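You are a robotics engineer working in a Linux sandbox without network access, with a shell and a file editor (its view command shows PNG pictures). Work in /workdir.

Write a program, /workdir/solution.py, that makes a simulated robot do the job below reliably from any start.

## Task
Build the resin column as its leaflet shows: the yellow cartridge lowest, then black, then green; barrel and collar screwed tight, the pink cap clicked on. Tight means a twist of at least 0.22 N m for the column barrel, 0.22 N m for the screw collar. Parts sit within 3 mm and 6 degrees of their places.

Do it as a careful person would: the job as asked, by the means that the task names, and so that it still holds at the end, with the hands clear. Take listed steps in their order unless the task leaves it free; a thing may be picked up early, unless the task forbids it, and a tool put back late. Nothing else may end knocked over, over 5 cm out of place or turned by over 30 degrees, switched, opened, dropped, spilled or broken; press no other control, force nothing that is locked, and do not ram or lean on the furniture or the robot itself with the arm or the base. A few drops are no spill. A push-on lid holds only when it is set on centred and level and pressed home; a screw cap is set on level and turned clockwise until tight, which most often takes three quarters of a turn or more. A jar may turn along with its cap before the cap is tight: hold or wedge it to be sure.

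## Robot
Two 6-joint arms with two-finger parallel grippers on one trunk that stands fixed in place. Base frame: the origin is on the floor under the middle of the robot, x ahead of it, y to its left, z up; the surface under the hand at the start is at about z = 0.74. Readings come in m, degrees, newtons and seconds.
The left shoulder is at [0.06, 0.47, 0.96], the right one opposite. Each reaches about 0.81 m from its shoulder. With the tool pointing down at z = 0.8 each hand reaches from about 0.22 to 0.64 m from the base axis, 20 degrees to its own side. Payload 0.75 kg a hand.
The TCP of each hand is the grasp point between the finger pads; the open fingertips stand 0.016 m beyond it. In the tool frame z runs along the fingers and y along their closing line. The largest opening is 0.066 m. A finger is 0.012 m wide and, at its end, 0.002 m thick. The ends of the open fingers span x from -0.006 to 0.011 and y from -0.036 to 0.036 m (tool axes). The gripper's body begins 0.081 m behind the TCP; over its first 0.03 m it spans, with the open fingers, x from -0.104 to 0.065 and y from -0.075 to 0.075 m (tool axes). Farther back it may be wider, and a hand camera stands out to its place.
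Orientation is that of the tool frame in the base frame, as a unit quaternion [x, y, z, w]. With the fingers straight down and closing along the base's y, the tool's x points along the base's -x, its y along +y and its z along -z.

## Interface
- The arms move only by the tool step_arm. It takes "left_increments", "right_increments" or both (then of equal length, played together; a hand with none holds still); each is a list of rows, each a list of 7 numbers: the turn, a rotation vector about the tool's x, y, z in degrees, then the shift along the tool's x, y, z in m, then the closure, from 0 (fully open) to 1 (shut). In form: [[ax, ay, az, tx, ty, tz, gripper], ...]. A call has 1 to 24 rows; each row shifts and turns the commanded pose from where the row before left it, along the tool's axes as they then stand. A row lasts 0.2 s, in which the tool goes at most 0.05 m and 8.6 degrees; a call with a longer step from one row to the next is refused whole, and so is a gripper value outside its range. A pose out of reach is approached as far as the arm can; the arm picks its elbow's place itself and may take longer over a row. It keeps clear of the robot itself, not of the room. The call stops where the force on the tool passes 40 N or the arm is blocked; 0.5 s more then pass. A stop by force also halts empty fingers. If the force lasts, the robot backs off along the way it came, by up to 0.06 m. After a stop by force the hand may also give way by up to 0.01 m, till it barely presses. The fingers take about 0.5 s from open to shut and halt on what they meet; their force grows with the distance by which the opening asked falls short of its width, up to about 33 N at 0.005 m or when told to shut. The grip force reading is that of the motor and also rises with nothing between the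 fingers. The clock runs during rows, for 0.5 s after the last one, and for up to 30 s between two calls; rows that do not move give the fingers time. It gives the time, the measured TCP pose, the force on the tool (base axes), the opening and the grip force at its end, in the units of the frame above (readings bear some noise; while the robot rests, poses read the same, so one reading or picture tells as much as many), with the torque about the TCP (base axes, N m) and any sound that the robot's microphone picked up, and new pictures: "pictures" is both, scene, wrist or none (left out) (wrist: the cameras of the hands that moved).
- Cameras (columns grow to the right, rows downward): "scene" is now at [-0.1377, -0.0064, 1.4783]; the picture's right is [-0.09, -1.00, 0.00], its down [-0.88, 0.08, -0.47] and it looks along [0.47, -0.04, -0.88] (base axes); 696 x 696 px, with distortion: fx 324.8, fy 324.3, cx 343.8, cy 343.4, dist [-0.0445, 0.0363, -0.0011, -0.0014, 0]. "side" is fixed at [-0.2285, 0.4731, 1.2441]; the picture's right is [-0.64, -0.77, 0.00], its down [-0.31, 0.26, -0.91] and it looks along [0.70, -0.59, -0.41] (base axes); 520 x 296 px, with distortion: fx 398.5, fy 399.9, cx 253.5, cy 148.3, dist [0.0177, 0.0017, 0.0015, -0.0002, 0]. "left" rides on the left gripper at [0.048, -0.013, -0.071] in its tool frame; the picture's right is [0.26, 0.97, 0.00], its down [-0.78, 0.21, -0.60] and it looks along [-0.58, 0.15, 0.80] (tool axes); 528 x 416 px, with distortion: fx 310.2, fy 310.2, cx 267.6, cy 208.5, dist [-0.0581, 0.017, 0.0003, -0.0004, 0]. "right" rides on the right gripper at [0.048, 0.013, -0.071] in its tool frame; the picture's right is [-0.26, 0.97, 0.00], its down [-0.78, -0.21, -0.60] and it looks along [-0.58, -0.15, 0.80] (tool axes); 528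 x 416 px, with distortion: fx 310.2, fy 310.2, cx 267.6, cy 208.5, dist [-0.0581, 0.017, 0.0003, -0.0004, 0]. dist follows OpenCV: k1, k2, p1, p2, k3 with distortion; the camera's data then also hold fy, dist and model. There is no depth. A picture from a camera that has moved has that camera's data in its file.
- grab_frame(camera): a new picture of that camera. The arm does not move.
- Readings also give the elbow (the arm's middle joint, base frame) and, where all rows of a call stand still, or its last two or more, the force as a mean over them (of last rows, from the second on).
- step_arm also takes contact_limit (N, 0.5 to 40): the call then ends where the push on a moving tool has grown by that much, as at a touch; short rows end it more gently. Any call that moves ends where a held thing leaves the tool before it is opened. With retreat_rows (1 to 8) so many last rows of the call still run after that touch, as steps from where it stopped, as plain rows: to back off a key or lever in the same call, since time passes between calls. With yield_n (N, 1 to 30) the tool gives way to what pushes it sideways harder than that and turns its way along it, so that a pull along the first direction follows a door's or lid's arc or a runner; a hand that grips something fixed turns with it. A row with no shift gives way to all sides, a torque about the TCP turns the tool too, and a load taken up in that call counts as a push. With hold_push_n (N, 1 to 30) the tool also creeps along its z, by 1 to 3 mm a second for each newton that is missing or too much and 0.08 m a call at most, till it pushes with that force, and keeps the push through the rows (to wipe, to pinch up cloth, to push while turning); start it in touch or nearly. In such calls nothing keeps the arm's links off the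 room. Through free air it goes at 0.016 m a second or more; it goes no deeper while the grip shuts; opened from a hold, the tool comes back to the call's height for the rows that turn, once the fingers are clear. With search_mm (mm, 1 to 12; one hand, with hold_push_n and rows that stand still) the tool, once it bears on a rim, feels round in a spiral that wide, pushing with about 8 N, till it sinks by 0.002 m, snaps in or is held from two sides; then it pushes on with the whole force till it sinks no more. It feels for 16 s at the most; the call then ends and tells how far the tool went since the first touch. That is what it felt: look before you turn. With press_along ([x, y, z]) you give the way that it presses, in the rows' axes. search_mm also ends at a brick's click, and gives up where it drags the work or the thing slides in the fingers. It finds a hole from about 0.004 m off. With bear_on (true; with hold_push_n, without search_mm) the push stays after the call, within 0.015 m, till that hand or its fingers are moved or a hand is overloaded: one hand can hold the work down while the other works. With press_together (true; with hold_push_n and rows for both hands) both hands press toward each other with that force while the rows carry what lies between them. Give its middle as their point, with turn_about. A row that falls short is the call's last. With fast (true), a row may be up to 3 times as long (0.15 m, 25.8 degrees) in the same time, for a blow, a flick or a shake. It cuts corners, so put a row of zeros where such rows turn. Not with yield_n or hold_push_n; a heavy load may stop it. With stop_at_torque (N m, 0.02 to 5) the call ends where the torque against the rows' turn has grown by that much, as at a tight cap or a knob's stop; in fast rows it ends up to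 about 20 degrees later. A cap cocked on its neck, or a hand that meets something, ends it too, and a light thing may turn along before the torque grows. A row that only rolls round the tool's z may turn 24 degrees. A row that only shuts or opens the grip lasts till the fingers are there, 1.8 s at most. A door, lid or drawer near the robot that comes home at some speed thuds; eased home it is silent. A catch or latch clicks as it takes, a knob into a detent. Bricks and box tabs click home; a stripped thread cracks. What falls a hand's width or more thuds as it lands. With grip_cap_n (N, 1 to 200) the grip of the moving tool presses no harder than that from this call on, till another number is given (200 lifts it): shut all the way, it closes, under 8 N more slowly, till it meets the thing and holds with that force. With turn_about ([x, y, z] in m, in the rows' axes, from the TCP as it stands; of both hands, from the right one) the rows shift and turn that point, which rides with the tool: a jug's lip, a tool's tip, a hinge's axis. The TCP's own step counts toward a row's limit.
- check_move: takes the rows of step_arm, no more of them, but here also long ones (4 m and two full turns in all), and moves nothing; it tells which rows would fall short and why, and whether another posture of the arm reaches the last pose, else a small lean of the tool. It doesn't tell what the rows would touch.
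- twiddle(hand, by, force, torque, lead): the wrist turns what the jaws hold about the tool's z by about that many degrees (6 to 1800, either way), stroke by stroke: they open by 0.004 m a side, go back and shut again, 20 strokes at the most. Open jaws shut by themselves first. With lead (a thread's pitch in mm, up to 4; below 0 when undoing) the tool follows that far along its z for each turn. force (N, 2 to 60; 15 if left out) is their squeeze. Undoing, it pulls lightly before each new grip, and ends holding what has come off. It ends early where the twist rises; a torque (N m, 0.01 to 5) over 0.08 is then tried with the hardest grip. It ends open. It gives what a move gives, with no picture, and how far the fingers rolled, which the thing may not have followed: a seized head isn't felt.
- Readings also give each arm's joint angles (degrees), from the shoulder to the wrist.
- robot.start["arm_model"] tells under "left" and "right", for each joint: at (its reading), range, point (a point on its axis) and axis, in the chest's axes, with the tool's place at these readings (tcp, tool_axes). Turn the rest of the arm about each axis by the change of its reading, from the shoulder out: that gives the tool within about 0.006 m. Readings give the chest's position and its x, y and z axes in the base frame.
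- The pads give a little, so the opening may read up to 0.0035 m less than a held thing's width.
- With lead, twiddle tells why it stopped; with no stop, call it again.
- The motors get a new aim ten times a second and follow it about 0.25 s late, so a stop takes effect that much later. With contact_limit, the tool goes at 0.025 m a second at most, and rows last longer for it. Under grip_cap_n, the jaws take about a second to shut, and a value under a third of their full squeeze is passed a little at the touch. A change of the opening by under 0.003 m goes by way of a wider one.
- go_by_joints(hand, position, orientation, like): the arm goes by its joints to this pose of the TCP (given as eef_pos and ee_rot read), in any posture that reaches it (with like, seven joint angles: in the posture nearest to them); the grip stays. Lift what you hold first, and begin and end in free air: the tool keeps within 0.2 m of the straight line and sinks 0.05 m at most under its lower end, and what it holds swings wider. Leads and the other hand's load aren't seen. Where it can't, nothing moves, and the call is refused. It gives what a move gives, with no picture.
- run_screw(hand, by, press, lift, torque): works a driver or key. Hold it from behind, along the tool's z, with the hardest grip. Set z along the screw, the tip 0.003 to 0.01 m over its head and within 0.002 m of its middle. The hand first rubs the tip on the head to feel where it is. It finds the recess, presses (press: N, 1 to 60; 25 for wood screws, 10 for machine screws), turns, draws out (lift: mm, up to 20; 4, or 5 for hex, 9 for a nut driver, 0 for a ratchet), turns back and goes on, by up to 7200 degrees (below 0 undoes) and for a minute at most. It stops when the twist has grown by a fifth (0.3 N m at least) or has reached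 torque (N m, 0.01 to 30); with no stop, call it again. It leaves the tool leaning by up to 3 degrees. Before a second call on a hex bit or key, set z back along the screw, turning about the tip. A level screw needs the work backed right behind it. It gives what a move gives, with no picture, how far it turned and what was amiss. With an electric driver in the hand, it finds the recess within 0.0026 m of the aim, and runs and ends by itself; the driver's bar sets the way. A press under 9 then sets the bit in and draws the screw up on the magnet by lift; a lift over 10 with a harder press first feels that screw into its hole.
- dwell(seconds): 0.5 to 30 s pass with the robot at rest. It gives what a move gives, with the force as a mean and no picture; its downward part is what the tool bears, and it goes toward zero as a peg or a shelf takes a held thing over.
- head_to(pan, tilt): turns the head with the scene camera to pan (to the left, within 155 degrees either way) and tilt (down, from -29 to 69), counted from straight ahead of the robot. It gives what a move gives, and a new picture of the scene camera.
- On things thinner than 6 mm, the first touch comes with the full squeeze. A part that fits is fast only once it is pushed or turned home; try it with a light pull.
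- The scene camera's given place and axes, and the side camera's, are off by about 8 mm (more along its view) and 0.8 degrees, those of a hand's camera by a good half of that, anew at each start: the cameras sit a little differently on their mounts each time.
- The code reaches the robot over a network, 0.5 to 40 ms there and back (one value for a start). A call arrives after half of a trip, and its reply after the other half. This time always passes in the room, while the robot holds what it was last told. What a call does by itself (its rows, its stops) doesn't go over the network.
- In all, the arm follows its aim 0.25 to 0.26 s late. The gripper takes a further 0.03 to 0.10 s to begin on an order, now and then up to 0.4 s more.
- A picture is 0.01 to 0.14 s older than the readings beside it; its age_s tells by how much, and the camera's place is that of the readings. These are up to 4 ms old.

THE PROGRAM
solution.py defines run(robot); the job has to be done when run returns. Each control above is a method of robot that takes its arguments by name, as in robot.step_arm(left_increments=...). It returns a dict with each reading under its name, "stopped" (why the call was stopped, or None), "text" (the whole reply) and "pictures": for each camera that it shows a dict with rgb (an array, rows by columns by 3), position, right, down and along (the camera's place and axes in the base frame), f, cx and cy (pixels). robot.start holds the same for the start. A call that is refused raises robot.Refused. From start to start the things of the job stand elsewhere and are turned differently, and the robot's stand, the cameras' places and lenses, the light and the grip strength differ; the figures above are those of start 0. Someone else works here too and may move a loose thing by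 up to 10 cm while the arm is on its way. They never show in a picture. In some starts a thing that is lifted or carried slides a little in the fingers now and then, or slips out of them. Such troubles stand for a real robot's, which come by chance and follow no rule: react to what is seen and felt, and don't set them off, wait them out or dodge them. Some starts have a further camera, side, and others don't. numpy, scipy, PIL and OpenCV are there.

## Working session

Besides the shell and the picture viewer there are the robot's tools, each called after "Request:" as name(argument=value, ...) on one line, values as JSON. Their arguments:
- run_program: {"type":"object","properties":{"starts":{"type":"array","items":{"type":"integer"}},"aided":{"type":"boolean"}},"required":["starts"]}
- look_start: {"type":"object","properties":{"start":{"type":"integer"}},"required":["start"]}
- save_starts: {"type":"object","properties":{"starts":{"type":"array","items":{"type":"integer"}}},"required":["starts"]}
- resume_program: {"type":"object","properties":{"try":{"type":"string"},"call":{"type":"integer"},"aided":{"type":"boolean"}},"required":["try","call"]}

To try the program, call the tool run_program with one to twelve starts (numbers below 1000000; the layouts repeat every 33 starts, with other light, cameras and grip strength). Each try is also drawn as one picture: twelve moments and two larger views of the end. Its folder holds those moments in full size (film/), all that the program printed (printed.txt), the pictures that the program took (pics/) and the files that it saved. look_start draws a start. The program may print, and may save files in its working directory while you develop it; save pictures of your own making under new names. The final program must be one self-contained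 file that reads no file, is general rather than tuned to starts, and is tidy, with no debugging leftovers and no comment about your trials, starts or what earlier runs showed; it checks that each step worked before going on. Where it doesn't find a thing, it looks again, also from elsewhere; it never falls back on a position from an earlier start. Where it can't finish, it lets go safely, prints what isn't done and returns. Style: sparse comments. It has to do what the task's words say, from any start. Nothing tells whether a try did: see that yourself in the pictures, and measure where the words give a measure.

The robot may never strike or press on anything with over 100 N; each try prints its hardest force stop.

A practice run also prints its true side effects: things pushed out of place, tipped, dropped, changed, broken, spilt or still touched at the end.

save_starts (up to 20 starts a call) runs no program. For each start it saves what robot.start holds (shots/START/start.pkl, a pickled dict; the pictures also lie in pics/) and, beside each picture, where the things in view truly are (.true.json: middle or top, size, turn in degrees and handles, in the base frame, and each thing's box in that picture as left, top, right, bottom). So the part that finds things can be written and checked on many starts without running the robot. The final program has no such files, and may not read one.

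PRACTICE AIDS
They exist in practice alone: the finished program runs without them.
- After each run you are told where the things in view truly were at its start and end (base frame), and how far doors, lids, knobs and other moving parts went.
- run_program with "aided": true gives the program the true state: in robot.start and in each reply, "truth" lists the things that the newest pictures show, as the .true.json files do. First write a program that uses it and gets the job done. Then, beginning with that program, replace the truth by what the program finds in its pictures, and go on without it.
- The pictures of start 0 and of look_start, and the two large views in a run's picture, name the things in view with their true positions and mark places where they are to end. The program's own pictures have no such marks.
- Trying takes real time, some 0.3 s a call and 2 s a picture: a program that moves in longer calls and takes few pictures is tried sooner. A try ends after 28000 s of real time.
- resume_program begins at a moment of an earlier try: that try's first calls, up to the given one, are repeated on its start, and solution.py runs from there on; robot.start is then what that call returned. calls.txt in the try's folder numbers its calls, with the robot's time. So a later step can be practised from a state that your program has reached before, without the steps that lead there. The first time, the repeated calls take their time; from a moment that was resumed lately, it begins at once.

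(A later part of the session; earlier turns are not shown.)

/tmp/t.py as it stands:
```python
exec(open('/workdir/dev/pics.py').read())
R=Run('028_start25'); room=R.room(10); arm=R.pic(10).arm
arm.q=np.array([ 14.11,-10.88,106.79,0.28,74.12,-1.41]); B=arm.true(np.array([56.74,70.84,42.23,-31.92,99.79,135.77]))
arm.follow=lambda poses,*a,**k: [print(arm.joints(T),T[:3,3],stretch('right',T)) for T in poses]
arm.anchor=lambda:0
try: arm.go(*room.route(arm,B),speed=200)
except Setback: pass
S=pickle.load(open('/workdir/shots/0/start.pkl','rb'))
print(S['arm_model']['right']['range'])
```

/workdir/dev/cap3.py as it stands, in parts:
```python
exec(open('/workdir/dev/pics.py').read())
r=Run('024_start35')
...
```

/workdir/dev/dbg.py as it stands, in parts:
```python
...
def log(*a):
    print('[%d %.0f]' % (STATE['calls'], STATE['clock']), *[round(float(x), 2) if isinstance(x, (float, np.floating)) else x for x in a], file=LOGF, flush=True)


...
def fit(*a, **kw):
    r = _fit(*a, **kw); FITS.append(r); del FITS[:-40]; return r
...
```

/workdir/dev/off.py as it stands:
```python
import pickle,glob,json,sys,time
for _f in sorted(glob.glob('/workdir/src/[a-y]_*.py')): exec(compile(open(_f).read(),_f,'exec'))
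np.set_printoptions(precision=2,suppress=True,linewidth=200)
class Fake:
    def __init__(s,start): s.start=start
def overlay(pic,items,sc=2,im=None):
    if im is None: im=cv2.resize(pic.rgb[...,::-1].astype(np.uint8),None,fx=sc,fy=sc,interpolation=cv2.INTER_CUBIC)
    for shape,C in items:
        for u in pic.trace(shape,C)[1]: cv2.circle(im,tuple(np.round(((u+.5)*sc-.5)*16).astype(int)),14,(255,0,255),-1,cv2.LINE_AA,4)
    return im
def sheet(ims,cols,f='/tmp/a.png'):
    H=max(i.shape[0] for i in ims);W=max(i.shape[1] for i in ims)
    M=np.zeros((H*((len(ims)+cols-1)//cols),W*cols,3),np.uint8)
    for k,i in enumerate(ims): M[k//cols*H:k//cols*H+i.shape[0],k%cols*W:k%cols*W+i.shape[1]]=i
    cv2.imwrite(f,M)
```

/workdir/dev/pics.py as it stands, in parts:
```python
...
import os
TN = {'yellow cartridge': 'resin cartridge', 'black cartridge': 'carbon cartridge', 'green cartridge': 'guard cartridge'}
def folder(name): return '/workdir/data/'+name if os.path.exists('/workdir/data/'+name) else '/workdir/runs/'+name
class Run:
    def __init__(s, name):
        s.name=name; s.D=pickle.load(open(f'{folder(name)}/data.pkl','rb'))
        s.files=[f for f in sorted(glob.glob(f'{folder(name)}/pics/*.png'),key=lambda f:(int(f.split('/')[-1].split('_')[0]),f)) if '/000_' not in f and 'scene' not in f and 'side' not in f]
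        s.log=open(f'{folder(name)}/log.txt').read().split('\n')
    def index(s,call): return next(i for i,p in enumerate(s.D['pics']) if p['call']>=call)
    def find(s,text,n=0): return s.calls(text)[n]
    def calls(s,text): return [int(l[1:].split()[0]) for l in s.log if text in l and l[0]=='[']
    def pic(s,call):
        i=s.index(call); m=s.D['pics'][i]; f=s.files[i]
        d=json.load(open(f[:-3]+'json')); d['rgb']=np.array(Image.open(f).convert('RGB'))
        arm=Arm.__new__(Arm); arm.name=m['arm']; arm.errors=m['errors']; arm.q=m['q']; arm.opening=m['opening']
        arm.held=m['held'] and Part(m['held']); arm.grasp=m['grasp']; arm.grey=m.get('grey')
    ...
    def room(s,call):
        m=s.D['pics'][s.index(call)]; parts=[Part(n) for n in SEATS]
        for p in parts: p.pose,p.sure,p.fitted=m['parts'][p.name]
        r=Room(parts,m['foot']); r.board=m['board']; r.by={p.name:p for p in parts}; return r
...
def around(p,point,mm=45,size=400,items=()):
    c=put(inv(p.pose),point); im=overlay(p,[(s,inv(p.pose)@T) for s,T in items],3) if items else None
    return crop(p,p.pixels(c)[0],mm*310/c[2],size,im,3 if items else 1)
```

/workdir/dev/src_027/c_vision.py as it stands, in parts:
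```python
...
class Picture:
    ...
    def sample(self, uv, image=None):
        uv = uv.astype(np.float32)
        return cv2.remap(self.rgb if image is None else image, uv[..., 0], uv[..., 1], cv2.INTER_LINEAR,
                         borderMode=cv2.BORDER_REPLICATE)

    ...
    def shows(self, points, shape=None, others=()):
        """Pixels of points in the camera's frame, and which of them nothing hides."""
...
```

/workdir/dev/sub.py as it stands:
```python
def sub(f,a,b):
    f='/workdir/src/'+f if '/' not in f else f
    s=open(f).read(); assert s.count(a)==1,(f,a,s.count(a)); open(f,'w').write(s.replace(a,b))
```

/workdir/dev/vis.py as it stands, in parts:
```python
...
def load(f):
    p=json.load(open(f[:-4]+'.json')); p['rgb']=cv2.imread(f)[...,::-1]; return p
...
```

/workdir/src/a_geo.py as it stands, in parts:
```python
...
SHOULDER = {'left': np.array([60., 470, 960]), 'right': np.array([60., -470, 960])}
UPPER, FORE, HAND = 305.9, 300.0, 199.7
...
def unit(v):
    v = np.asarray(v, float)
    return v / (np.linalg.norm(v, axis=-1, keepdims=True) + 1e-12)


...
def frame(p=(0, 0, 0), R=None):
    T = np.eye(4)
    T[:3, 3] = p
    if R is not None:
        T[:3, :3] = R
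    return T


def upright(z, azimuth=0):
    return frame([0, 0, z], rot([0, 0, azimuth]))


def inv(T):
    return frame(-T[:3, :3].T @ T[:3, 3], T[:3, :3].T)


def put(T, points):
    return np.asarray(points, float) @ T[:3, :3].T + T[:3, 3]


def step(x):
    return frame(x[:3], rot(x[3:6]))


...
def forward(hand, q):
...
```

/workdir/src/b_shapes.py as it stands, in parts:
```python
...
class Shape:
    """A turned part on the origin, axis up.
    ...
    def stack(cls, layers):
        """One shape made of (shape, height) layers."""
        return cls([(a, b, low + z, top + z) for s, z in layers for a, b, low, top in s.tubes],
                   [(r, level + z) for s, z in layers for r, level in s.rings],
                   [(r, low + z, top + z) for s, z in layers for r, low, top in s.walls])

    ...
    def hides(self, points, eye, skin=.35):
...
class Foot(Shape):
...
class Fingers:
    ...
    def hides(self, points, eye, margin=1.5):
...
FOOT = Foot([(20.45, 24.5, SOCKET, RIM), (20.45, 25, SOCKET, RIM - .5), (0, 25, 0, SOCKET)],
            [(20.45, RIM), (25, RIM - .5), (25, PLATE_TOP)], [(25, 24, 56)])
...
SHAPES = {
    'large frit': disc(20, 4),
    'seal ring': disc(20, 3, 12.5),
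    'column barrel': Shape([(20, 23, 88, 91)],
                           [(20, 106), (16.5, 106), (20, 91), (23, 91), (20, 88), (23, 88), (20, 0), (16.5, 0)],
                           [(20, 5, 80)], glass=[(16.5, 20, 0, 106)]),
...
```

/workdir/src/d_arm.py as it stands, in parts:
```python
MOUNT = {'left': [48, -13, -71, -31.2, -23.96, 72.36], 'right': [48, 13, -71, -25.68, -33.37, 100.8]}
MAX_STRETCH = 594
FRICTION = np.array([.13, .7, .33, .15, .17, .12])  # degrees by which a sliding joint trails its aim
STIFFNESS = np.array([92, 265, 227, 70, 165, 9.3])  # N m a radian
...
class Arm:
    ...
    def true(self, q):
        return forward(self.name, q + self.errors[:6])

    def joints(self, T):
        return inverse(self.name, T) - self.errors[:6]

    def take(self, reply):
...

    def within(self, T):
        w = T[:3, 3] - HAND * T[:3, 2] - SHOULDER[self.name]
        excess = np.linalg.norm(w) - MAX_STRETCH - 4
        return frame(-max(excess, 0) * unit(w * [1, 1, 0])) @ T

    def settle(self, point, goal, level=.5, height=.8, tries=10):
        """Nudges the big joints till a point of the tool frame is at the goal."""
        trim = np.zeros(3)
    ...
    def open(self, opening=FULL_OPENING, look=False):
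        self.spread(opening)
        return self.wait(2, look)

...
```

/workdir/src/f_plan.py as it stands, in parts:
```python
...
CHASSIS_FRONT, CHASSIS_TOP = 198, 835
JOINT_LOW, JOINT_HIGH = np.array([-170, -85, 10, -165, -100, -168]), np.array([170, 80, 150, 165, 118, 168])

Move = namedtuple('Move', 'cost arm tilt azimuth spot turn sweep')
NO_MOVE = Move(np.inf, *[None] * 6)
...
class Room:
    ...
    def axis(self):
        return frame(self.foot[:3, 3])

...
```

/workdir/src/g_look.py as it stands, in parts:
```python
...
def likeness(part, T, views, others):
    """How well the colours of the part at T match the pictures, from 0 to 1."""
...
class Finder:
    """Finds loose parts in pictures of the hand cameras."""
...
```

```bash
cd /workdir && cat > /tmp/e.py <<'E'
exec(open('/workdir/dev/sub.py').read())
sub('f_plan.py','''JOINT_LOW, JOINT_HIGH = np.array([-170, -85, 10, -165, -100, -168]), np.array([170, 80, 150, 165, 118, 168])
''','')
sub('d_arm.py','''MAX_STRETCH = 594
''','''JOINT_LOW, JOINT_HIGH = np.array([-170, -85, 10, -165, -100, -168]), np.array([170, 80, 150, 165, 118, 168])
MAX_STRETCH = 594
''')
sub('d_arm.py','''    def within(self, T):
        w = T[:3, 3] - HAND * T[:3, 2] - SHOULDER[self.name]
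        excess = np.linalg.norm(w) - MAX_STRETCH - 4
        return frame(-max(excess, 0) * unit(w * [1, 1, 0])) @ T
''','''    def within(self, T):
        """T, or a pose near it that the arm can take."""
        w = T[:3, 3] - HAND * T[:3, 2] - SHOULDER[self.name]
        excess = np.linalg.norm(w) - MAX_STRETCH - 4
        q = self.joints(frame(-max(excess, 0) * unit(w * [1, 1, 0])) @ T)
        return self.true(q.clip(JOINT_LOW - 1, JOINT_HIGH + 1))
''')
E
python /tmp/e.py; python /tmp/t.py | tail -10; ./build.sh dev/dbg.py
```

```text
[ 55.91  53.65  29.29 -37.9  114.52 111.57] [ 420.57 -132.2  1026.08] 586.0222526743984
[ 56.74  59.99  18.35 -41.18 118.85 113.36] [ 424.92 -119.34 1025.74] 598.0259290800768
[ 56.84  58.5   25.63 -39.52 115.22 117.33] [ 422.94 -120.31 1003.58] 590.6342106052917
[ 56.94  58.06  32.78 -37.85 111.15 121.7 ] [ 419.78 -122.17  971.66] 581.051582782312
[ 57.01  59.15  38.21 -36.33 107.37 125.8 ] [ 416.03 -124.38  933.86] 572.2664818945226
[ 57.    61.55  41.58 -34.94 104.23 129.38] [ 412.09 -126.71  894.12] 566.1623916989231
[ 56.93  64.79  43.   -33.69 101.91 132.29] [ 408.35 -128.92  856.33] 563.4501212953652
[ 56.83  68.16  42.95 -32.65 100.48 134.44] [ 405.18 -130.78  824.4 ] 563.5592930904372
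[ 56.74  70.84  42.23 -31.92  99.79 135.77] [ 402.99 -132.08  802.24] 564.9386237398539
[[-175.0, 175.0], [-104.0, 70.0], [0.0, 0.0], [2.0, 178.0], [-175.0, 175.0], [-105.0, 126.0], [-175.0, 175.0]]
1805 solution.py
```

Request:
run_program(starts=[59,54,64,50,61,56], aided=true)

```text
start 59: the program ran to its end; ended at 1120 s after 540 calls; force stops 0; side effects: none; picture: runs/029_start59/film.png
truly, at the start (base frame, m): large frit middle [0.47, 0.135, 0.761], turned -90.0 degrees; seal ring middle [0.47, -0.095, 0.76], turned -90.0 degrees; resin cartridge middle [0.517, -0.179, 0.763], turned 28.0 degrees; carbon cartridge middle [0.583, 0.112, 0.764], turned -73.0 degrees; guard cartridge middle [0.452, -0.195, 0.763], turned 41.0 degrees; small frit middle [0.47, 0.22, 0.761], turned -90.0 degrees; column head middle [0.54, 0.22, 0.77], turned -90.0 degrees; column barrel middle [0.65, 0.163, 0.802], turned 179.0 degrees; screw collar middle [0.639, -0.129, 0.758], turned -85.0 degrees; luer cap middle [0.49, 0.088, 0.757], turned -76.0 degrees; gold sample pot middle [0.585, 0.82, 0.748], turned -90.0 degrees; brown mailer right inner wall middle [0.501, 0.922, 0.741], turned to 0.0 degrees (shut 90.0, open 0.0); brown mailer right wall top middle [0.501, 0.954, 0.741], turned to 0.0 degrees (shut 90.0, open 0.0); brown mailer right front ear middle [0.416, 0.995, 0.741], turned to -0.0 degrees (shut 90.0, open 0.0); blue scrub top middle [0.57, 0.485, 0.758]; column kit board middle [0.54, 0.02, 0.75], turned -90.0 degrees
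truly, at the end (base frame, m): large frit middle [0.564, 0.025, 0.796], turned -42.0 degrees; seal ring middle [0.563, 0.026, 0.8], turned -72.0 degrees; resin cartridge middle [0.563, 0.025, 0.816], turned 88.0 degrees; carbon cartridge middle [0.564, 0.025, 0.846], turned -93.0 degrees; guard cartridge middle [0.564, 0.025, 0.876], turned 159.0 degrees; small frit middle [0.564, 0.025, 0.893], turned 179.0 degrees; column head middle [0.564, 0.025, 0.918], turned -141.0 degrees; column barrel middle [0.564, 0.026, 0.854], turned 173.0 degrees; screw collar middle [0.564, 0.026, 0.905], turned -35.0 degrees; luer cap middle [0.564, 0.025, 0.939], turned -146.0 degrees; folded scrub top middle [0.559, -0.424, 0.769], turned -89.0 degrees; folded scrub top middle [0.576, -0.419, 0.749], turned -91.0 degrees; blue scrub top middle [0.57, 0.485, 0.758]
truly, parts that move: brown mailer right inner wall turns from 90 (shut) to 0 (open) degrees: 0 at the start, 0 to 0 on the way, 0 at the end; brown mailer right wall top turns from 90 (shut) to 0 (open) degrees: 0 at the start, 0 to 0 on the way, 0 at the end; brown mailer right front ear turns from 90 (shut) to 0 (open) degrees: -0 at the start, -0 to -0 on the way, -0 at the end
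the column barrel is not in the fingers
the column head has moved
the luer cap has moved
The column is built.

start 54: the program ran to its end; ended at 1132 s after 356 calls; force stops 0; side effects: none; picture: runs/029_start54/film.png
truly, at the start (base frame, m): large frit middle [0.42, 0.085, 0.76], turned -90.0 degrees; seal ring middle [0.42, -0.145, 0.76], turned -90.0 degrees; resin cartridge middle [0.516, -0.191, 0.763], turned 97.0 degrees; carbon cartridge middle [0.336, 0.022, 0.755], turned 114.0 degrees; guard cartridge middle [0.413, -0.031, 0.763], turned 175.0 degrees; small frit middle [0.42, 0.17, 0.76], turned -90.0 degrees; column head middle [0.49, 0.071, 0.769], turned 55.0 degrees; column barrel middle [0.575, 0.134, 0.801], turned -141.0 degrees; screw collar middle [0.571, -0.127, 0.758], turned 170.0 degrees; luer cap middle [0.365, -0.108, 0.756], turned -112.0 degrees; column foot middle [0.52, -0.03, 0.777], turned -90.0 degrees; column kit board middle [0.49, -0.03, 0.749], turned -90.0 degrees; folded scrub top middle [0.509, -0.474, 0.769], turned -89.0 degrees; folded scrub top middle [0.526, -0.469, 0.749], turned -91.0 degrees
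truly, at the end (base frame, m): large frit middle [0.52, -0.031, 0.796], turned -106.0 degrees; seal ring middle [0.519, -0.031, 0.8], turned -58.0 degrees; resin cartridge middle [0.52, -0.031, 0.816], turned 65.0 degrees; carbon cartridge middle [0.52, -0.03, 0.846], turned 53.0 degrees; guard cartridge middle [0.413, -0.031, 0.764], turned 176.0 degrees; small frit middle [0.419, 0.166, 0.761], turned -90.0 degrees; column head middle [0.49, 0.07, 0.77], turned 55.0 degrees; column barrel middle [0.52, -0.031, 0.854], turned -105.0 degrees; screw collar middle [0.571, -0.127, 0.758], turned 170.0 degrees; luer cap middle [0.365, -0.108, 0.756], turned -112.0 degrees; folded scrub top middle [0.509, -0.474, 0.769], turned -89.0 degrees; blue scrub top middle [0.52, 0.435, 0.758]; folded scrub top middle [0.526, -0.469, 0.749], turned -91.0 degrees
stopped in row 14 (right hand): the held thing left the tool; the commanded pose is now the measured one
the column barrel is not in the fingers
the black cartridge is not where it was
Stopping: the black cartridge is not to be found
Not fitted: black cartridge, green cartridge, small frit, column head, screw collar, luer cap

start 64: the program ran to its end; ended at 1193 s after 502 calls; force stops 0; side effects: none; picture: runs/029_start64/film.png
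truly, at the start (base frame, m): large frit middle [0.42, 0.085, 0.761], turned -90.0 degrees; seal ring middle [0.42, -0.146, 0.76], turned -90.0 degrees; resin cartridge middle [0.331, 0.05, 0.755], turned 49.0 degrees; carbon cartridge middle [0.338, -0.027, 0.755], turned 56.0 degrees; guard cartridge middle [0.357, 0.124, 0.764], turned 108.0 degrees; small frit middle [0.42, 0.17, 0.761], turned -90.0 degrees; column head middle [0.407, -0.014, 0.77], turned 144.0 degrees; column barrel middle [0.561, -0.15, 0.801], turned -64.0 degrees; screw collar middle [0.583, 0.103, 0.759], turned -5.0 degrees; luer cap middle [0.46, -0.206, 0.756], turned 77.0 degrees; column foot middle [0.52, -0.03, 0.778], turned -90.0 degrees; column kit board middle [0.49, -0.031, 0.75], turned -90.0 degrees; folded scrub top middle [0.509, -0.474, 0.769], turned -89.0 degrees; folded scrub top middle [0.526, -0.469, 0.749], turned -91.0 degrees; resin column leaflet middle [0.784, -0.055, 0.873], turned -100.0 degrees
truly, at the end (base frame, m): large frit middle [0.515, -0.028, 0.796], turned -91.0 degrees; seal ring middle [0.515, -0.028, 0.8], turned -136.0 degrees; resin cartridge middle [0.516, -0.027, 0.816], turned 63.0 degrees; carbon cartridge middle [0.516, -0.027, 0.846], turned 85.0 degrees; guard cartridge middle [0.516, -0.027, 0.876], turned -153.0 degrees; small frit middle [0.516, -0.027, 0.893], turned -11.0 degrees; column head middle [0.516, -0.028, 0.918], turned 98.0 degrees; column barrel middle [0.516, -0.027, 0.854], turned -36.0 degrees; screw collar middle [0.516, -0.027, 0.905], turned 33.0 degrees; luer cap middle [0.516, -0.028, 0.939], turned 31.0 degrees; blue scrub top middle [0.521, 0.435, 0.758]; folded scrub top middle [0.509, -0.474, 0.769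], turned -89.0 degrees; folded scrub top middle [0.526, -0.469, 0.749], turned -91.0 degrees
stopped in row 1 (right hand): the held thing left the tool; the commanded pose is now the measured one
the green cartridge is not where it was
the column is not where it was
the screw collar sits askew in the fingers
The column is built.

start 50: the program ran to its end; ended at 865 s after 344 calls; force stops 0; side effects: none; picture: runs/029_start50/film.png
truly, at the start (base frame, m): large frit middle [0.37, 0.284, 0.761], turned -90.0 degrees; seal ring middle [0.37, 0.055, 0.76], turned -90.0 degrees; resin cartridge middle [0.337, 0.14, 0.763], turned -166.0 degrees; carbon cartridge middle [0.28, 0.27, 0.756], turned 90.0 degrees; guard cartridge middle [0.488, 0.066, 0.763], turned -136.0 degrees; small frit middle [0.37, 0.369, 0.761], turned -90.0 degrees; column head middle [0.504, 0.353, 0.77], turned 7.0 degrees; column barrel middle [0.536, 0.269, 0.802], turned -76.0 degrees; screw collar middle [0.351, -0.047, 0.758], turned -34.0 degrees; luer cap middle [0.548, 0.068, 0.756], turned -128.0 degrees; column foot middle [0.47, 0.17, 0.777], turned -90.0 degrees; column kit board middle [0.44, 0.17, 0.749], turned -90.0 degrees; folded scrub top middle [0.459, -0.274, 0.769], turned -89.0 degrees; folded scrub top middle [0.476, -0.269, 0.749], turned -91.0 degrees; blue scrub top middle [0.47, 0.635, 0.758]; resin column leaflet middle [0.744, 0.154, 0.873], turned -89.0 degrees
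truly, at the end (base frame, m): large frit middle [0.47, 0.171, 0.797], turned -23.0 degrees; seal ring middle [0.47, 0.171, 0.8], turned -66.0 degrees; resin cartridge middle [0.47, 0.171, 0.817], turned -136.0 degrees; carbon cartridge middle [0.471, 0.171, 0.847], turned -136.0 degrees; guard cartridge middle [0.47, 0.171, 0.877], turned -129.0 degrees; small frit middle [0.471, 0.171, 0.894], turned -24.0 degrees; column head middle [0.47, 0.171, 0.919], turned -17.0 degrees; column barrel middle [0.47, 0.172, 0.855], turned -47.0 degrees; screw collar middle [0.47, 0.171, 0.906], turned 29.0 degrees; luer cap middle [0.47, 0.171, 0.94], turned -147.0 degrees; folded scrub top middle [0.459, -0.274, 0.769], turned -89.0 degrees; folded scrub top middle [0.476, -0.269, 0.749], turned -91.0 degrees; column foot middle [0.47, 0.172, 0.778], turned -91.0 degrees; column kit board middle [0.44, 0.172, 0.75], turned -90.0 degrees; blue scrub top middle [0.47, 0.635, 0.758]
the black cartridge is not where it was
The column is built.

start 61: the program ran to its end; ended at 943 s after 402 calls; force stops 0; side effects: none; picture: runs/029_start61/film.png
truly, at the start (base frame, m): large frit middle [0.42, 0.134, 0.76], turned -90.0 degrees; seal ring middle [0.42, -0.095, 0.76], turned -90.0 degrees; resin cartridge middle [0.39, 0.068, 0.763], turned -169.0 degrees; carbon cartridge middle [0.404, -0.043, 0.763], turned 1.0 degrees; guard cartridge middle [0.321, -0.054, 0.755], turned -133.0 degrees; small frit middle [0.42, 0.219, 0.76], turned -90.0 degrees; column head middle [0.342, 0.208, 0.765], turned 136.0 degrees; column barrel middle [0.591, 0.133, 0.801], turned 69.0 degrees; screw collar middle [0.531, -0.18, 0.758], turned -114.0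 degrees; luer cap middle [0.638, -0.151, 0.746], turned 89.0 degrees; column foot middle [0.52, 0.02, 0.777], turned -90.0 degrees; column kit board middle [0.49, 0.02, 0.749], turned -90.0 degrees; blue scrub top middle [0.521, 0.485, 0.758]; folded scrub top middle [0.509, -0.424, 0.769], turned -89.0 degrees; resin column leaflet middle [0.771, 0.032, 0.873], turned -86.0 degrees
truly, at the end (base frame, m): large frit middle [0.517, 0.023, 0.796], turned -133.0 degrees; seal ring middle [0.517, 0.023, 0.8], turned -74.0 degrees; resin cartridge middle [0.517, 0.023, 0.816], turned 147.0 degrees; carbon cartridge middle [0.517, 0.023, 0.846], turned 21.0 degrees; guard cartridge middle [0.517, 0.023, 0.876], turned -83.0 degrees; small frit middle [0.517, 0.023, 0.893], turned -169.0 degrees; column head middle [0.517, 0.023, 0.918], turned -81.0 degrees; column barrel middle [0.517, 0.023, 0.854], turned 73.0 degrees; screw collar middle [0.517, 0.023, 0.905], turned -13.0 degrees; luer cap middle [0.517, 0.023, 0.939], turned 122.0 degrees; folded scrub top middle [0.509, -0.424, 0.769], turned -89.0 degrees; folded scrub top middle [0.526, -0.419, 0.749], turned -91.0 degrees; blue scrub top middle [0.521, 0.485, 0.758]
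The column is built.

start 56: the program ran to its end; ended at 919 s after 373 calls; force stops 0; side effects: none; picture: runs/029_start56/film.png
truly, at the start (base frame, m): large frit middle [0.42, 0.235, 0.76], turned -90.0 degrees; seal ring middle [0.42, 0.005, 0.76], turned -90.0 degrees; resin cartridge middle [0.427, 0.091, 0.763], turned -94.0 degrees; carbon cartridge middle [0.325, 0.22, 0.756], turned -86.0 degrees; guard cartridge middle [0.615, 0.232, 0.763], turned -80.0 degrees; small frit middle [0.42, 0.32, 0.76], turned -90.0 degrees; column head middle [0.342, 0.308, 0.765], turned 120.0 degrees; column barrel middle [0.602, 0.012, 0.801], turned 28.0 degrees; screw collar middle [0.521, -0.038, 0.758], turned 88.0 degrees; luer cap middle [0.465, -0.045, 0.756], turned 31.0 degrees; column kit board middle [0.49, 0.12, 0.749], turned -90.0 degrees; column foot middle [0.52, 0.12, 0.777], turned -90.0 degrees; blue scrub top middle [0.52, 0.585, 0.758]
truly, at the end (base frame, m): large frit middle [0.519, 0.122, 0.796], turned -98.0 degrees; seal ring middle [0.52, 0.122, 0.8], turned -71.0 degrees; resin cartridge middle [0.519, 0.122, 0.816], turned -87.0 degrees; carbon cartridge middle [0.52, 0.122, 0.846], turned -47.0 degrees; guard cartridge middle [0.519, 0.121, 0.876], turned -94.0 degrees; small frit middle [0.52, 0.121, 0.893], turned -48.0 degrees; column head middle [0.52, 0.122, 0.918], turned -97.0 degrees; column barrel middle [0.52, 0.122, 0.854], turned 62.0 degrees; screw collar middle [0.52, 0.122, 0.905], turned 108.0 degrees; luer cap middle [0.52, 0.122, 0.939], turned 53.0 degrees; folded scrub top middle [0.509, -0.324, 0.769], turned -89.0 degrees; folded scrub top middle [0.526, -0.319, 0.749],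 turned -91.0 degrees; blue scrub top middle [0.52, 0.585, 0.758]; column kit board middle [0.49, 0.123, 0.749], turned -90.0 degrees; column foot middle [0.52, 0.122, 0.777], turned -91.0 degrees
The column is built.
```

```bash
cd /workdir; cp -r runs/029_start* data/; cat > dev/why.sh <<'E'
#!/bin/bash
# why.sh RUN [before] [after]: log lines round each setback
f=/workdir/data/$1/log.txt; [ -f $f ] || f=/workdir/runs/$1/log.txt
grep -v "shut\|settle True\|survey\| strain \|REPLY stopped" $f | grep -B${2:-4} -A${3:-3} "SETBACK" | sed 's/ z\[[0-9, ]*\] y[-0-9.]*//; s/  */ /g' | cut -c1-${4:-170}
E
chmod +x dev/why.sh; dev/why.sh 029_start54 5 8 260
```

```text
[63 221] PLAN seal ring right cost 32 tilt 20 az 90 turn 44 sweep 0 none
[64 225] seen seal ring 0.69 [ 414.2 -145.2 755.4] tilt 0.0 [ 0.68 -0.47 -1.12] T[420, -145, 760] t0 @64
[65 227] seen seal ring 0.66 [ 414.2 -145.1 755.8] tilt 0.1 [-0.03 0.12 0.4 ] T[420, -145, 760] t0 @65
[77 243] gauge [-0.23 -0.29 0.98 -1.17 -0.43 -0. ] 0.54/0.57 z 32.5 open 39.1 T[421, -147, 783] t3 @77
[78 246] REPLY heard: thud | stopped in row 14 (right hand): the held thing left the tool; the commanded pose is now the measured one
[79 247] SETBACK stopped in row 14 (right hand): the held thing left the tool; the commanded pose is now the measured one
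[79 247] let go seal ring
[82 253] column [-0.12 -0.47 0.01 0. 0. -0.11] [515.2 -30.67 745.17] T[520, -30, 777] t0 @82
[82 253] LOCATE seal ring
[87 280] closely seal ring [435. -97. 745.] 0.72 [434.8 -96.9 746.2] tilt 1.9 T[440, -96, 750] t0 @87
[87 280] place seal ring [434.7 -97. 746.7] tilt 0.0 T[440, -96, 750] t0 @87
[87 280] PLAN seal ring right cost 30 tilt 20 az 75 turn 44 sweep 0 none
[88 288] seen seal ring 0.74 [435.1 -96.3 745.1] tilt 0.0 [ 0.38 0.67 -1.61] T[440, -96, 750] t0 @88
[89 290] seen seal ring 0.68 [435. -96.7 746. ] tilt 0.2 [-0.1 -0.37 0.9 ] T[440, -96, 750] t0 @89
--
[143 379] gauge [ 0.04 0.43 -0.24 0.22 0.07 -0. ] 0.55/0.56 z 59.4 open 38.8 T[520, -30, 860] t1 @143
[143 379] hover 59 [ 0.08 0.51 59.43 0.13 0.04]
[143 379] firm -47.72 30
[145 383] stroke 60 [ 0.01 0.3 57.22 -0.13 -0.21] F[-11.3, 9.5, -5.4] M[-0.33, -0.2, 0.05] roll 0.02 open 38.8 next 11.25
[152 396] stroke 120 [ 0.4 -0.77 60.15 -0.21 0.13] F[2.5, -1.6, 2.3] M[0.08, 0.07, -0.05] roll 0.01 open 39.0 next 11.25
[157 405] SETBACK the column barrel is not in the fingers
[157 405] let go column barrel
[160 411] column [ 0.3 -0.95 0.39 -0. -0.01 -0.03] [515.2 -30.67 745.17] T[520, -30, 777] t0 @160
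[160 411] inspect column barrel [-0.1 0.2 56.6] tilt 0.2 54:0.29 57:0.58 60:0.41 T[520, -30, 858] t0 @160
[160 411] place column barrel [515.1 -30.5 854.7] tilt 0.0 T[520, -30, 858] t0 @160
[160 411] PLAN column barrel right cost 74 tilt 30 az 45 turn 84 sweep 80 none
[162 419] seen column barrel 0.59 [515.6 -31. 854.8] tilt 0.3 [ 0.72 -0.38 0.02] T[520, -30, 858] t0 @162
[163 421] seen column barrel 0.56 [515.6 -31.1 854.8] tilt 0.3 [ 0.1 -0.12 0.04] T[520, -30, 858] t0 @163
[172 433] firm 43.98 20
--
[291 803] closely black cartridge [ 677. -132. 755.] 0.19 [ 684.8 -130. 755.5] tilt 100.0 T[520, -30, 846] t0 @291
[291 803] place black cartridge [ 684.8 -130. 755.5] tilt 100.0 T[520, -30, 846] t0 @291
[291 803] PLAN black cartridge None
[291 803] PINCH black cartridge ('right', array([ 679.9, -132.8, 781.6]), array([ 0.64, 0.16, -0.75]), array([-0.07, 0.99, 0.16])) [ 0.09 -0.98 -0.17]
[292 812] seen black cartridge 0.06 [ 685.1 -129.1 755.6] tilt 100.0 [0.53 0.86 0.03] T[520, -30, 846] t0 @292
[292 812] SETBACK the black cartridge is not where it was
[293 816] column [ 0.28 -1.45 -0.01 0.01 -0.01 -0.71] [515.2 -30.67 745.17] T[520, -31, 778] t0 @293
[293 816] LOCATE black cartridge
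[298 839] closely black cartridge [513. -85. 766.] 0.07 [531.9 -77.2 772.1] tilt 73.6 T[520, -30, 846] t0 @298
[301 854] closely black cartridge [ 680. -133. 754.] 0.20 [ 687.2 -133.3 756.9] tilt 99.3 T[520, -30, 846] t0 @301
[305 874] closely black cartridge [ 619. -309. 755.] 0.04 [ 610.8 -323.8 756.5] tilt 75.8 T[520, -30, 846] t0 @305
[318 932] closely black cartridge [ 685. -136. 758.] 0.21 [ 687.5 -133.8 757.8] tilt 99.4 T[520, -30, 846] t0 @318
[331 988] closely black cartridge [ 401. -140. 768.] 0.08 [ 409.9 -140.3 757.8] tilt 98.2 T[520, -30, 846] t0 @331
[335 1012] closely black cartridge [ 672. -131. 758.] 0.14 [ 689.4 -132.6 754.4] tilt 47.4 T[520, -30, 846] t0 @335
```

```bash
cd /workdir && grep -h "inspect.*cartridge" data/027*/log.txt data/029*/log.txt | python -c "
import sys,re
for l in sys.stdin:
    sc=[(int(a),float(b)) for a,b in re.findall(r' (\d+):([\d.]+)',l)]
    name=l.split()[3]; seat={'yellow':53,'black':83,'green':113}[name]
    good=max([s for z,s in sc if abs(z-seat)<2.5]+[0]); bad=max([(s,z) for z,s in sc if abs(z-seat)>6]+[(0,0)])
    print(name[0],good,bad,end=' | ')
"; echo; grep "inspect black" data/029_start54/log.txt | cut -c1-300; cat > /tmp/t.py <<'E'
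exec(open('/workdir/dev/pics.py').read())
ims=[]
for n in ('029_start54','029_start59','029_start50','027_start4'):
    R=Run(n)
    for c in (R.find('inspect black'),R.find('inspect yellow')):
        p=R.pic(c); room=R.room(c)
        im=around(p,put(room.foot,[0,0,105]),65,400); cv2.putText(im,n[4:]+' '+str(c),(5,20),0,.6,(0,255,255),2); ims.append(im)
sheet(ims,4)
E
python /tmp/t.py
```

```text
y 0.3 (0.11, 60) | b 0.36 (0.1, 90) | g 0.43 (0.14, 120) | y 0.29 (0.11, 61) | b 0.31 (0.1, 90) | g 0.31 (0.09, 122) | y 0.33 (0.1, 62) | b 0.25 (0.1, 91) | g 0.36 (0.08, 148) | y 0.23 (0.07, 78) | b 0.27 (0.09, 93) | g 0.35 (0.15, 120) | y 0.3 (0.1, 61) | b 0.23 (0.07, 90) | g 0.37 (0.15, 120) | y 0.26 (0.11, 62) | b 0.34 (0.13, 94) | g 0.32 (0.12, 131) | y 0.24 (0.1, 62) | b 0.12 (0.05, 121) | y 0.28 (0.11, 61) | b 0.25 (0.09, 91) | g 0.33 (0.09, 122) | y 0.38 (0.09, 62) | b 0.33 (0.11, 92) | g 0.32 (0.1, 121) | y 0.28 (0.12, 61) | b 0.35 (0.12, 90) | g 0.37 (0.11, 122) | y 0.33 (0.12, 61) | b 0.19 (0.06, 115) | g 0.34 (0.08, 121) | 
[251 611] inspect black cartridge none 83:0.12 83:0.10 85:0.06 93:0.04 95:0.03 98:0.02 101:0.02 103:0.02 107:0.02 111:0.03 116:0.04 115:0.05 119:0.05 121:0.05 125:0.04 127:0.02 132:0.03 133:0.02 137:0.01 139:0.01 143:0.02 147:0.02 149:0.03 152:0.03 155:0.02 158:0.01 161:0.02 T[520, -30, 846] t0 z[83
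```

View /tmp/a.png

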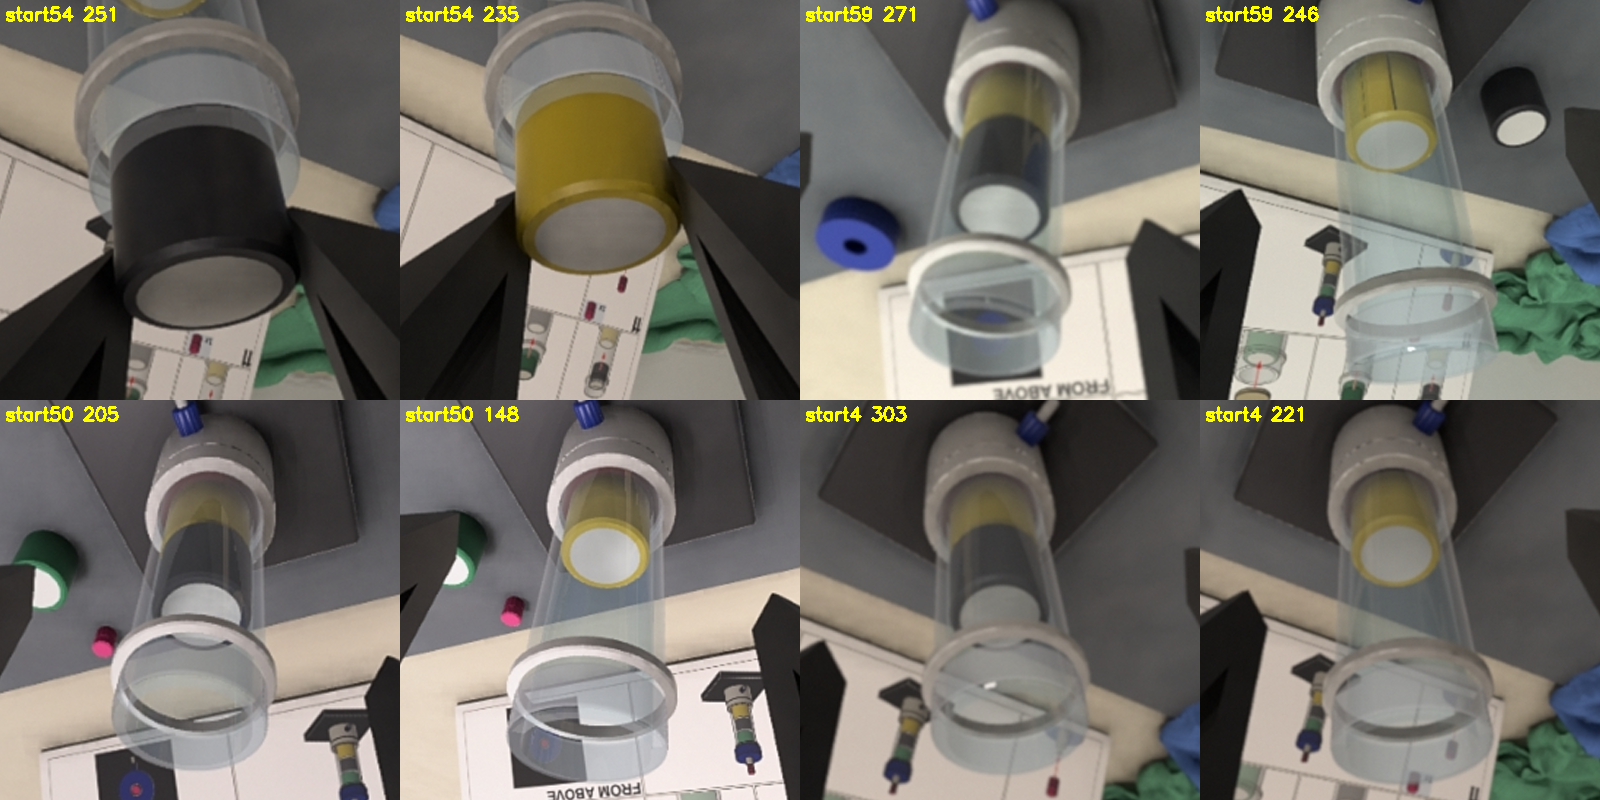

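```bash
cd /workdir && ls data/029_start54/pics | sed -n 1,24p | tr '\n' ' '; ls data/029_start54/pics/*png | wc -l; python - <<'E'
import pickle
D=pickle.load(open('/workdir/data/029_start54/data.pkl','rb'))
print([p['call'] for p in D['pics']][:12], len(D['pics']))
E
cat data/029_start54/pics/$(ls data/029_start54/pics | sed -n 21p) | head -c 400
```

```text
000_left.json 000_left.png 000_right.json 000_right.png 000_scene.json 000_scene.png 000_side.json 000_side.png 006_scene.json 006_scene.png 007_right.json 007_right.png 008_right.json 008_right.png 009_right.json 009_right.png 011_right.json 011_right.png 012_right.json 012_right.png 016_right.json 016_right.png 017_right.json 017_right.png 181
[6, 7, 8, 9, 10, 12, 13, 14, 16, 17, 18, 19] 175
{"position": [0.4166, 0.0071, 0.9778], "right": [0.667, 0.6831, 0.2974], "down": [0.433, -0.6802, 0.5915], "along": [0.6063, -0.2657, -0.7495], "f": 310.2, "cx": 267.6, "cy": 208.5, "fy": 310.2, "dist": [-0.0581, 0.017, 0.0003, -0.0004, 0], "model": "radial", "age_s": 0.101}
```

```bash
cd /workdir && cat > /tmp/e.py <<'E'
exec(open('/workdir/dev/sub.py').read())
sub('/workdir/dev/pics.py',"""        s.log=open""","""        if len(s.files)>len(s.D['pics']):
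            keep=[]; it=iter(s.files)
            for m in s.D['pics']:
                c=(forward(m['arm'],m['q'])@step(MOUNT[m['arm']]))[:3,3]
                for f in it:
                    if m['arm'] in f and np.linalg.norm(np.array(json.load(open(f[:-3]+'json'))['position'])*1000-c)<2.5: keep.append(f); break
            s.files=keep
        s.log=open""")
E
python /tmp/e.py; cat > /tmp/t.py <<'E'
exec(open('/workdir/dev/pics.py').read())
names=['column barrel','yellow cartridge','black cartridge','green cartridge']
LID=Shape([(0,16,0,30)],[(12.8,30),(15.4,29.4)])
ims=[]
for n in sorted(os.listdir('/workdir/data')):
    if n[:3] not in('027','029'): continue
    R=Run(n); out=[]
    for k in (1,2,3):
        for pos in (1,0):
            cs=R.calls('inspect '+names[k-1+pos])
            if not cs: continue
            c=cs[-1]; p=R.pic(c); room=R.room(c); part=room.by[names[k]]
            for q in room.parts[:3]: q.fitted=True; q.pose=room.axis@upright(q.seat)
            F=Finder(room); sh=Foot.stack([(FOOT,0),(SHAPES['column barrel'],53)])
            foot=fit(sh,[p],room.foot,[5,5,.3,.05,.05,3]).pose; axis=frame(foot[:3,3])
            a,T=fit(part.shape,[p],axis@upright(part.seat),[.7,.7,3,4,4,.01],(4,2),F.casing)
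            pts,nr=part.shape.skin; C=inv(p.pose)@T; eye=inv(C)[:3,3]
            uv,ok=p.shows(put(C,pts),others=F.casing); ok&=((unit(eye-pts)*nr).sum(1)>.25)&~part.shape.hides(pts+.1*nr,eye,0)
            lid=pts[:,2]==30; t=p.sample(uv[None],p.tones)[0]
            out.append('%s%s %.2f %.2f w%s l%s'%(names[k][0],'-+'[pos],a,likeness(part,T,[p],F.casing),np.median(t[ok&~lid],0),np.median(t[ok&lid],0)) if pos else '-%.2f %.2f'%(a,likeness(part,T,[p],F.casing)))
            if pos and k==2 and n[-2:] in('54','56','t4'): ims.append(around(p,put(room.foot,[0,0,105]),65,400))
    print(n[9:],' | '.join(out).replace('  ',' ').replace('0.','.'))
sheet(ims,3)
E
python /tmp/t.py
```

```text
11 y+ .74 .17 w[ .07 -.34 -.38] l[-.01 -.04 .39] | -.16 .01 | b+ .64 .31 w[ .  .  -.67] l[-.01 -.04 .46] | -.24 .01 | g+ .64 .45 w[-.25 -.04 -.38] l[ .  -.04 .57] | -.24 .05
12 y+ .73 .16 w[ .07 -.37 -.14] l[-.01 -.04 .53] | -.17 .01 | b+ .64 .23 w[ .01 -.02 -.52] l[-.01 -.03 .4 ] | -.27 .01 | g+ .62 .24 w[-.13 -.05 -.34] l[ .03 -.07 .79] | -.22 .05
20 y+ .75 .19 w[ .07 -.4 -.02] l[-.  -.05 .45] | -.15 .01 | b+ .62 .17 w[ .  -.02 -.51] l[-.01 -.04 .5 ] | -.27 .01 | g+ .56 .40 w[-.21 -.03 -.15] l[ .04 -.08 .58] | -.28 .04
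25 y+ .60 .15 w[ .06 -.4 -.01] l[-.01 -.04 .44] | -.25 .01 | b+ .66 .17 w[ .  -.01 -.49] l[-.01 -.03 .48] | -.36 .01 | g+ .66 .27 w[-.15 -.04 -.54] l[ .02 -.05 .7 ] | -.26 .05
26 
4 y+ .68 .19 w[ .07 -.39 -.14] l[-.01 -.05 .34] | -.20 .01 | b+ .65 .13 w[-.  -.01 -.4 ] l[-.01 -.05 .25] | -.20 .01 | g+ .58 .40 w[-.22 -.05 -.26] l[ .02 -.08 .52] | -.25 .04
50 y+ .75 .12 w[ .07 -.32 -.26] l[-.01 -.04 .41] | -.17 .01 | b+ .69 .24 w[-.01 -.01 -.56] l[-.01 -.03 .38] | -.32 .01 | g+ .67 .23 w[-.12 -.05 -.53] l[ .02 -.06 .54] | -.29 .05
54 y+ .67 .13 w[ .06 -.35 -.06] l[-.01 -.04 .4 ] | -.17 .01 | b+ .65 .04 w[ .  -.01 -.18] l[-.01 -.04 .38] | -.33 .01 | -.28 .05
56 y+ .75 .14 w[ .07 -.33 -.19] l[-.01 -.05 .42] | -.15 .01 | b+ .67 .14 w[ .  -.01 -.47] l[-.01 -.04 .46] | -.31 .01 | g+ .63 .27 w[-.14 -.05 -.29] l[ .03 -.07 .79] | -.26 .05
59 y+ .68 .31 w[ .08 -.52 .03] l[-.01 -.05 .48] | -.19 .01 | b+ .65 .26 w[ .  -.02 -.71] l[-.01 -.03 .4 ] | -.17 .01 | g+ .64 .26 w[-.21 -.03 -.11] l[-.01 -.02 .58] | -.30 .02
61 y+ .76 .13 w[ .07 -.37 -.19] l[-.01 -.04 .52] | -.22 .01 | b+ .72 .24 w[-.  -.01 -.59] l[-.01 -.03 .39] | -.34 .01 | g+ .70 .28 w[-.16 -.04 -.5 ] l[ .02 -.06 .72] | -.28 .05
64 y+ .72 .21 w[ .08 -.41 -.01] l[-.01 -.04 .45] | -.15 .01 | b+ .65 .08 w[-.  -.01 -.26] l[-.01 -.04 .33] | -.28 .01 | g+ .58 .35 w[-.19 -.05 -.02] l[ .03 -.08 .72] | -.28 .05
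```

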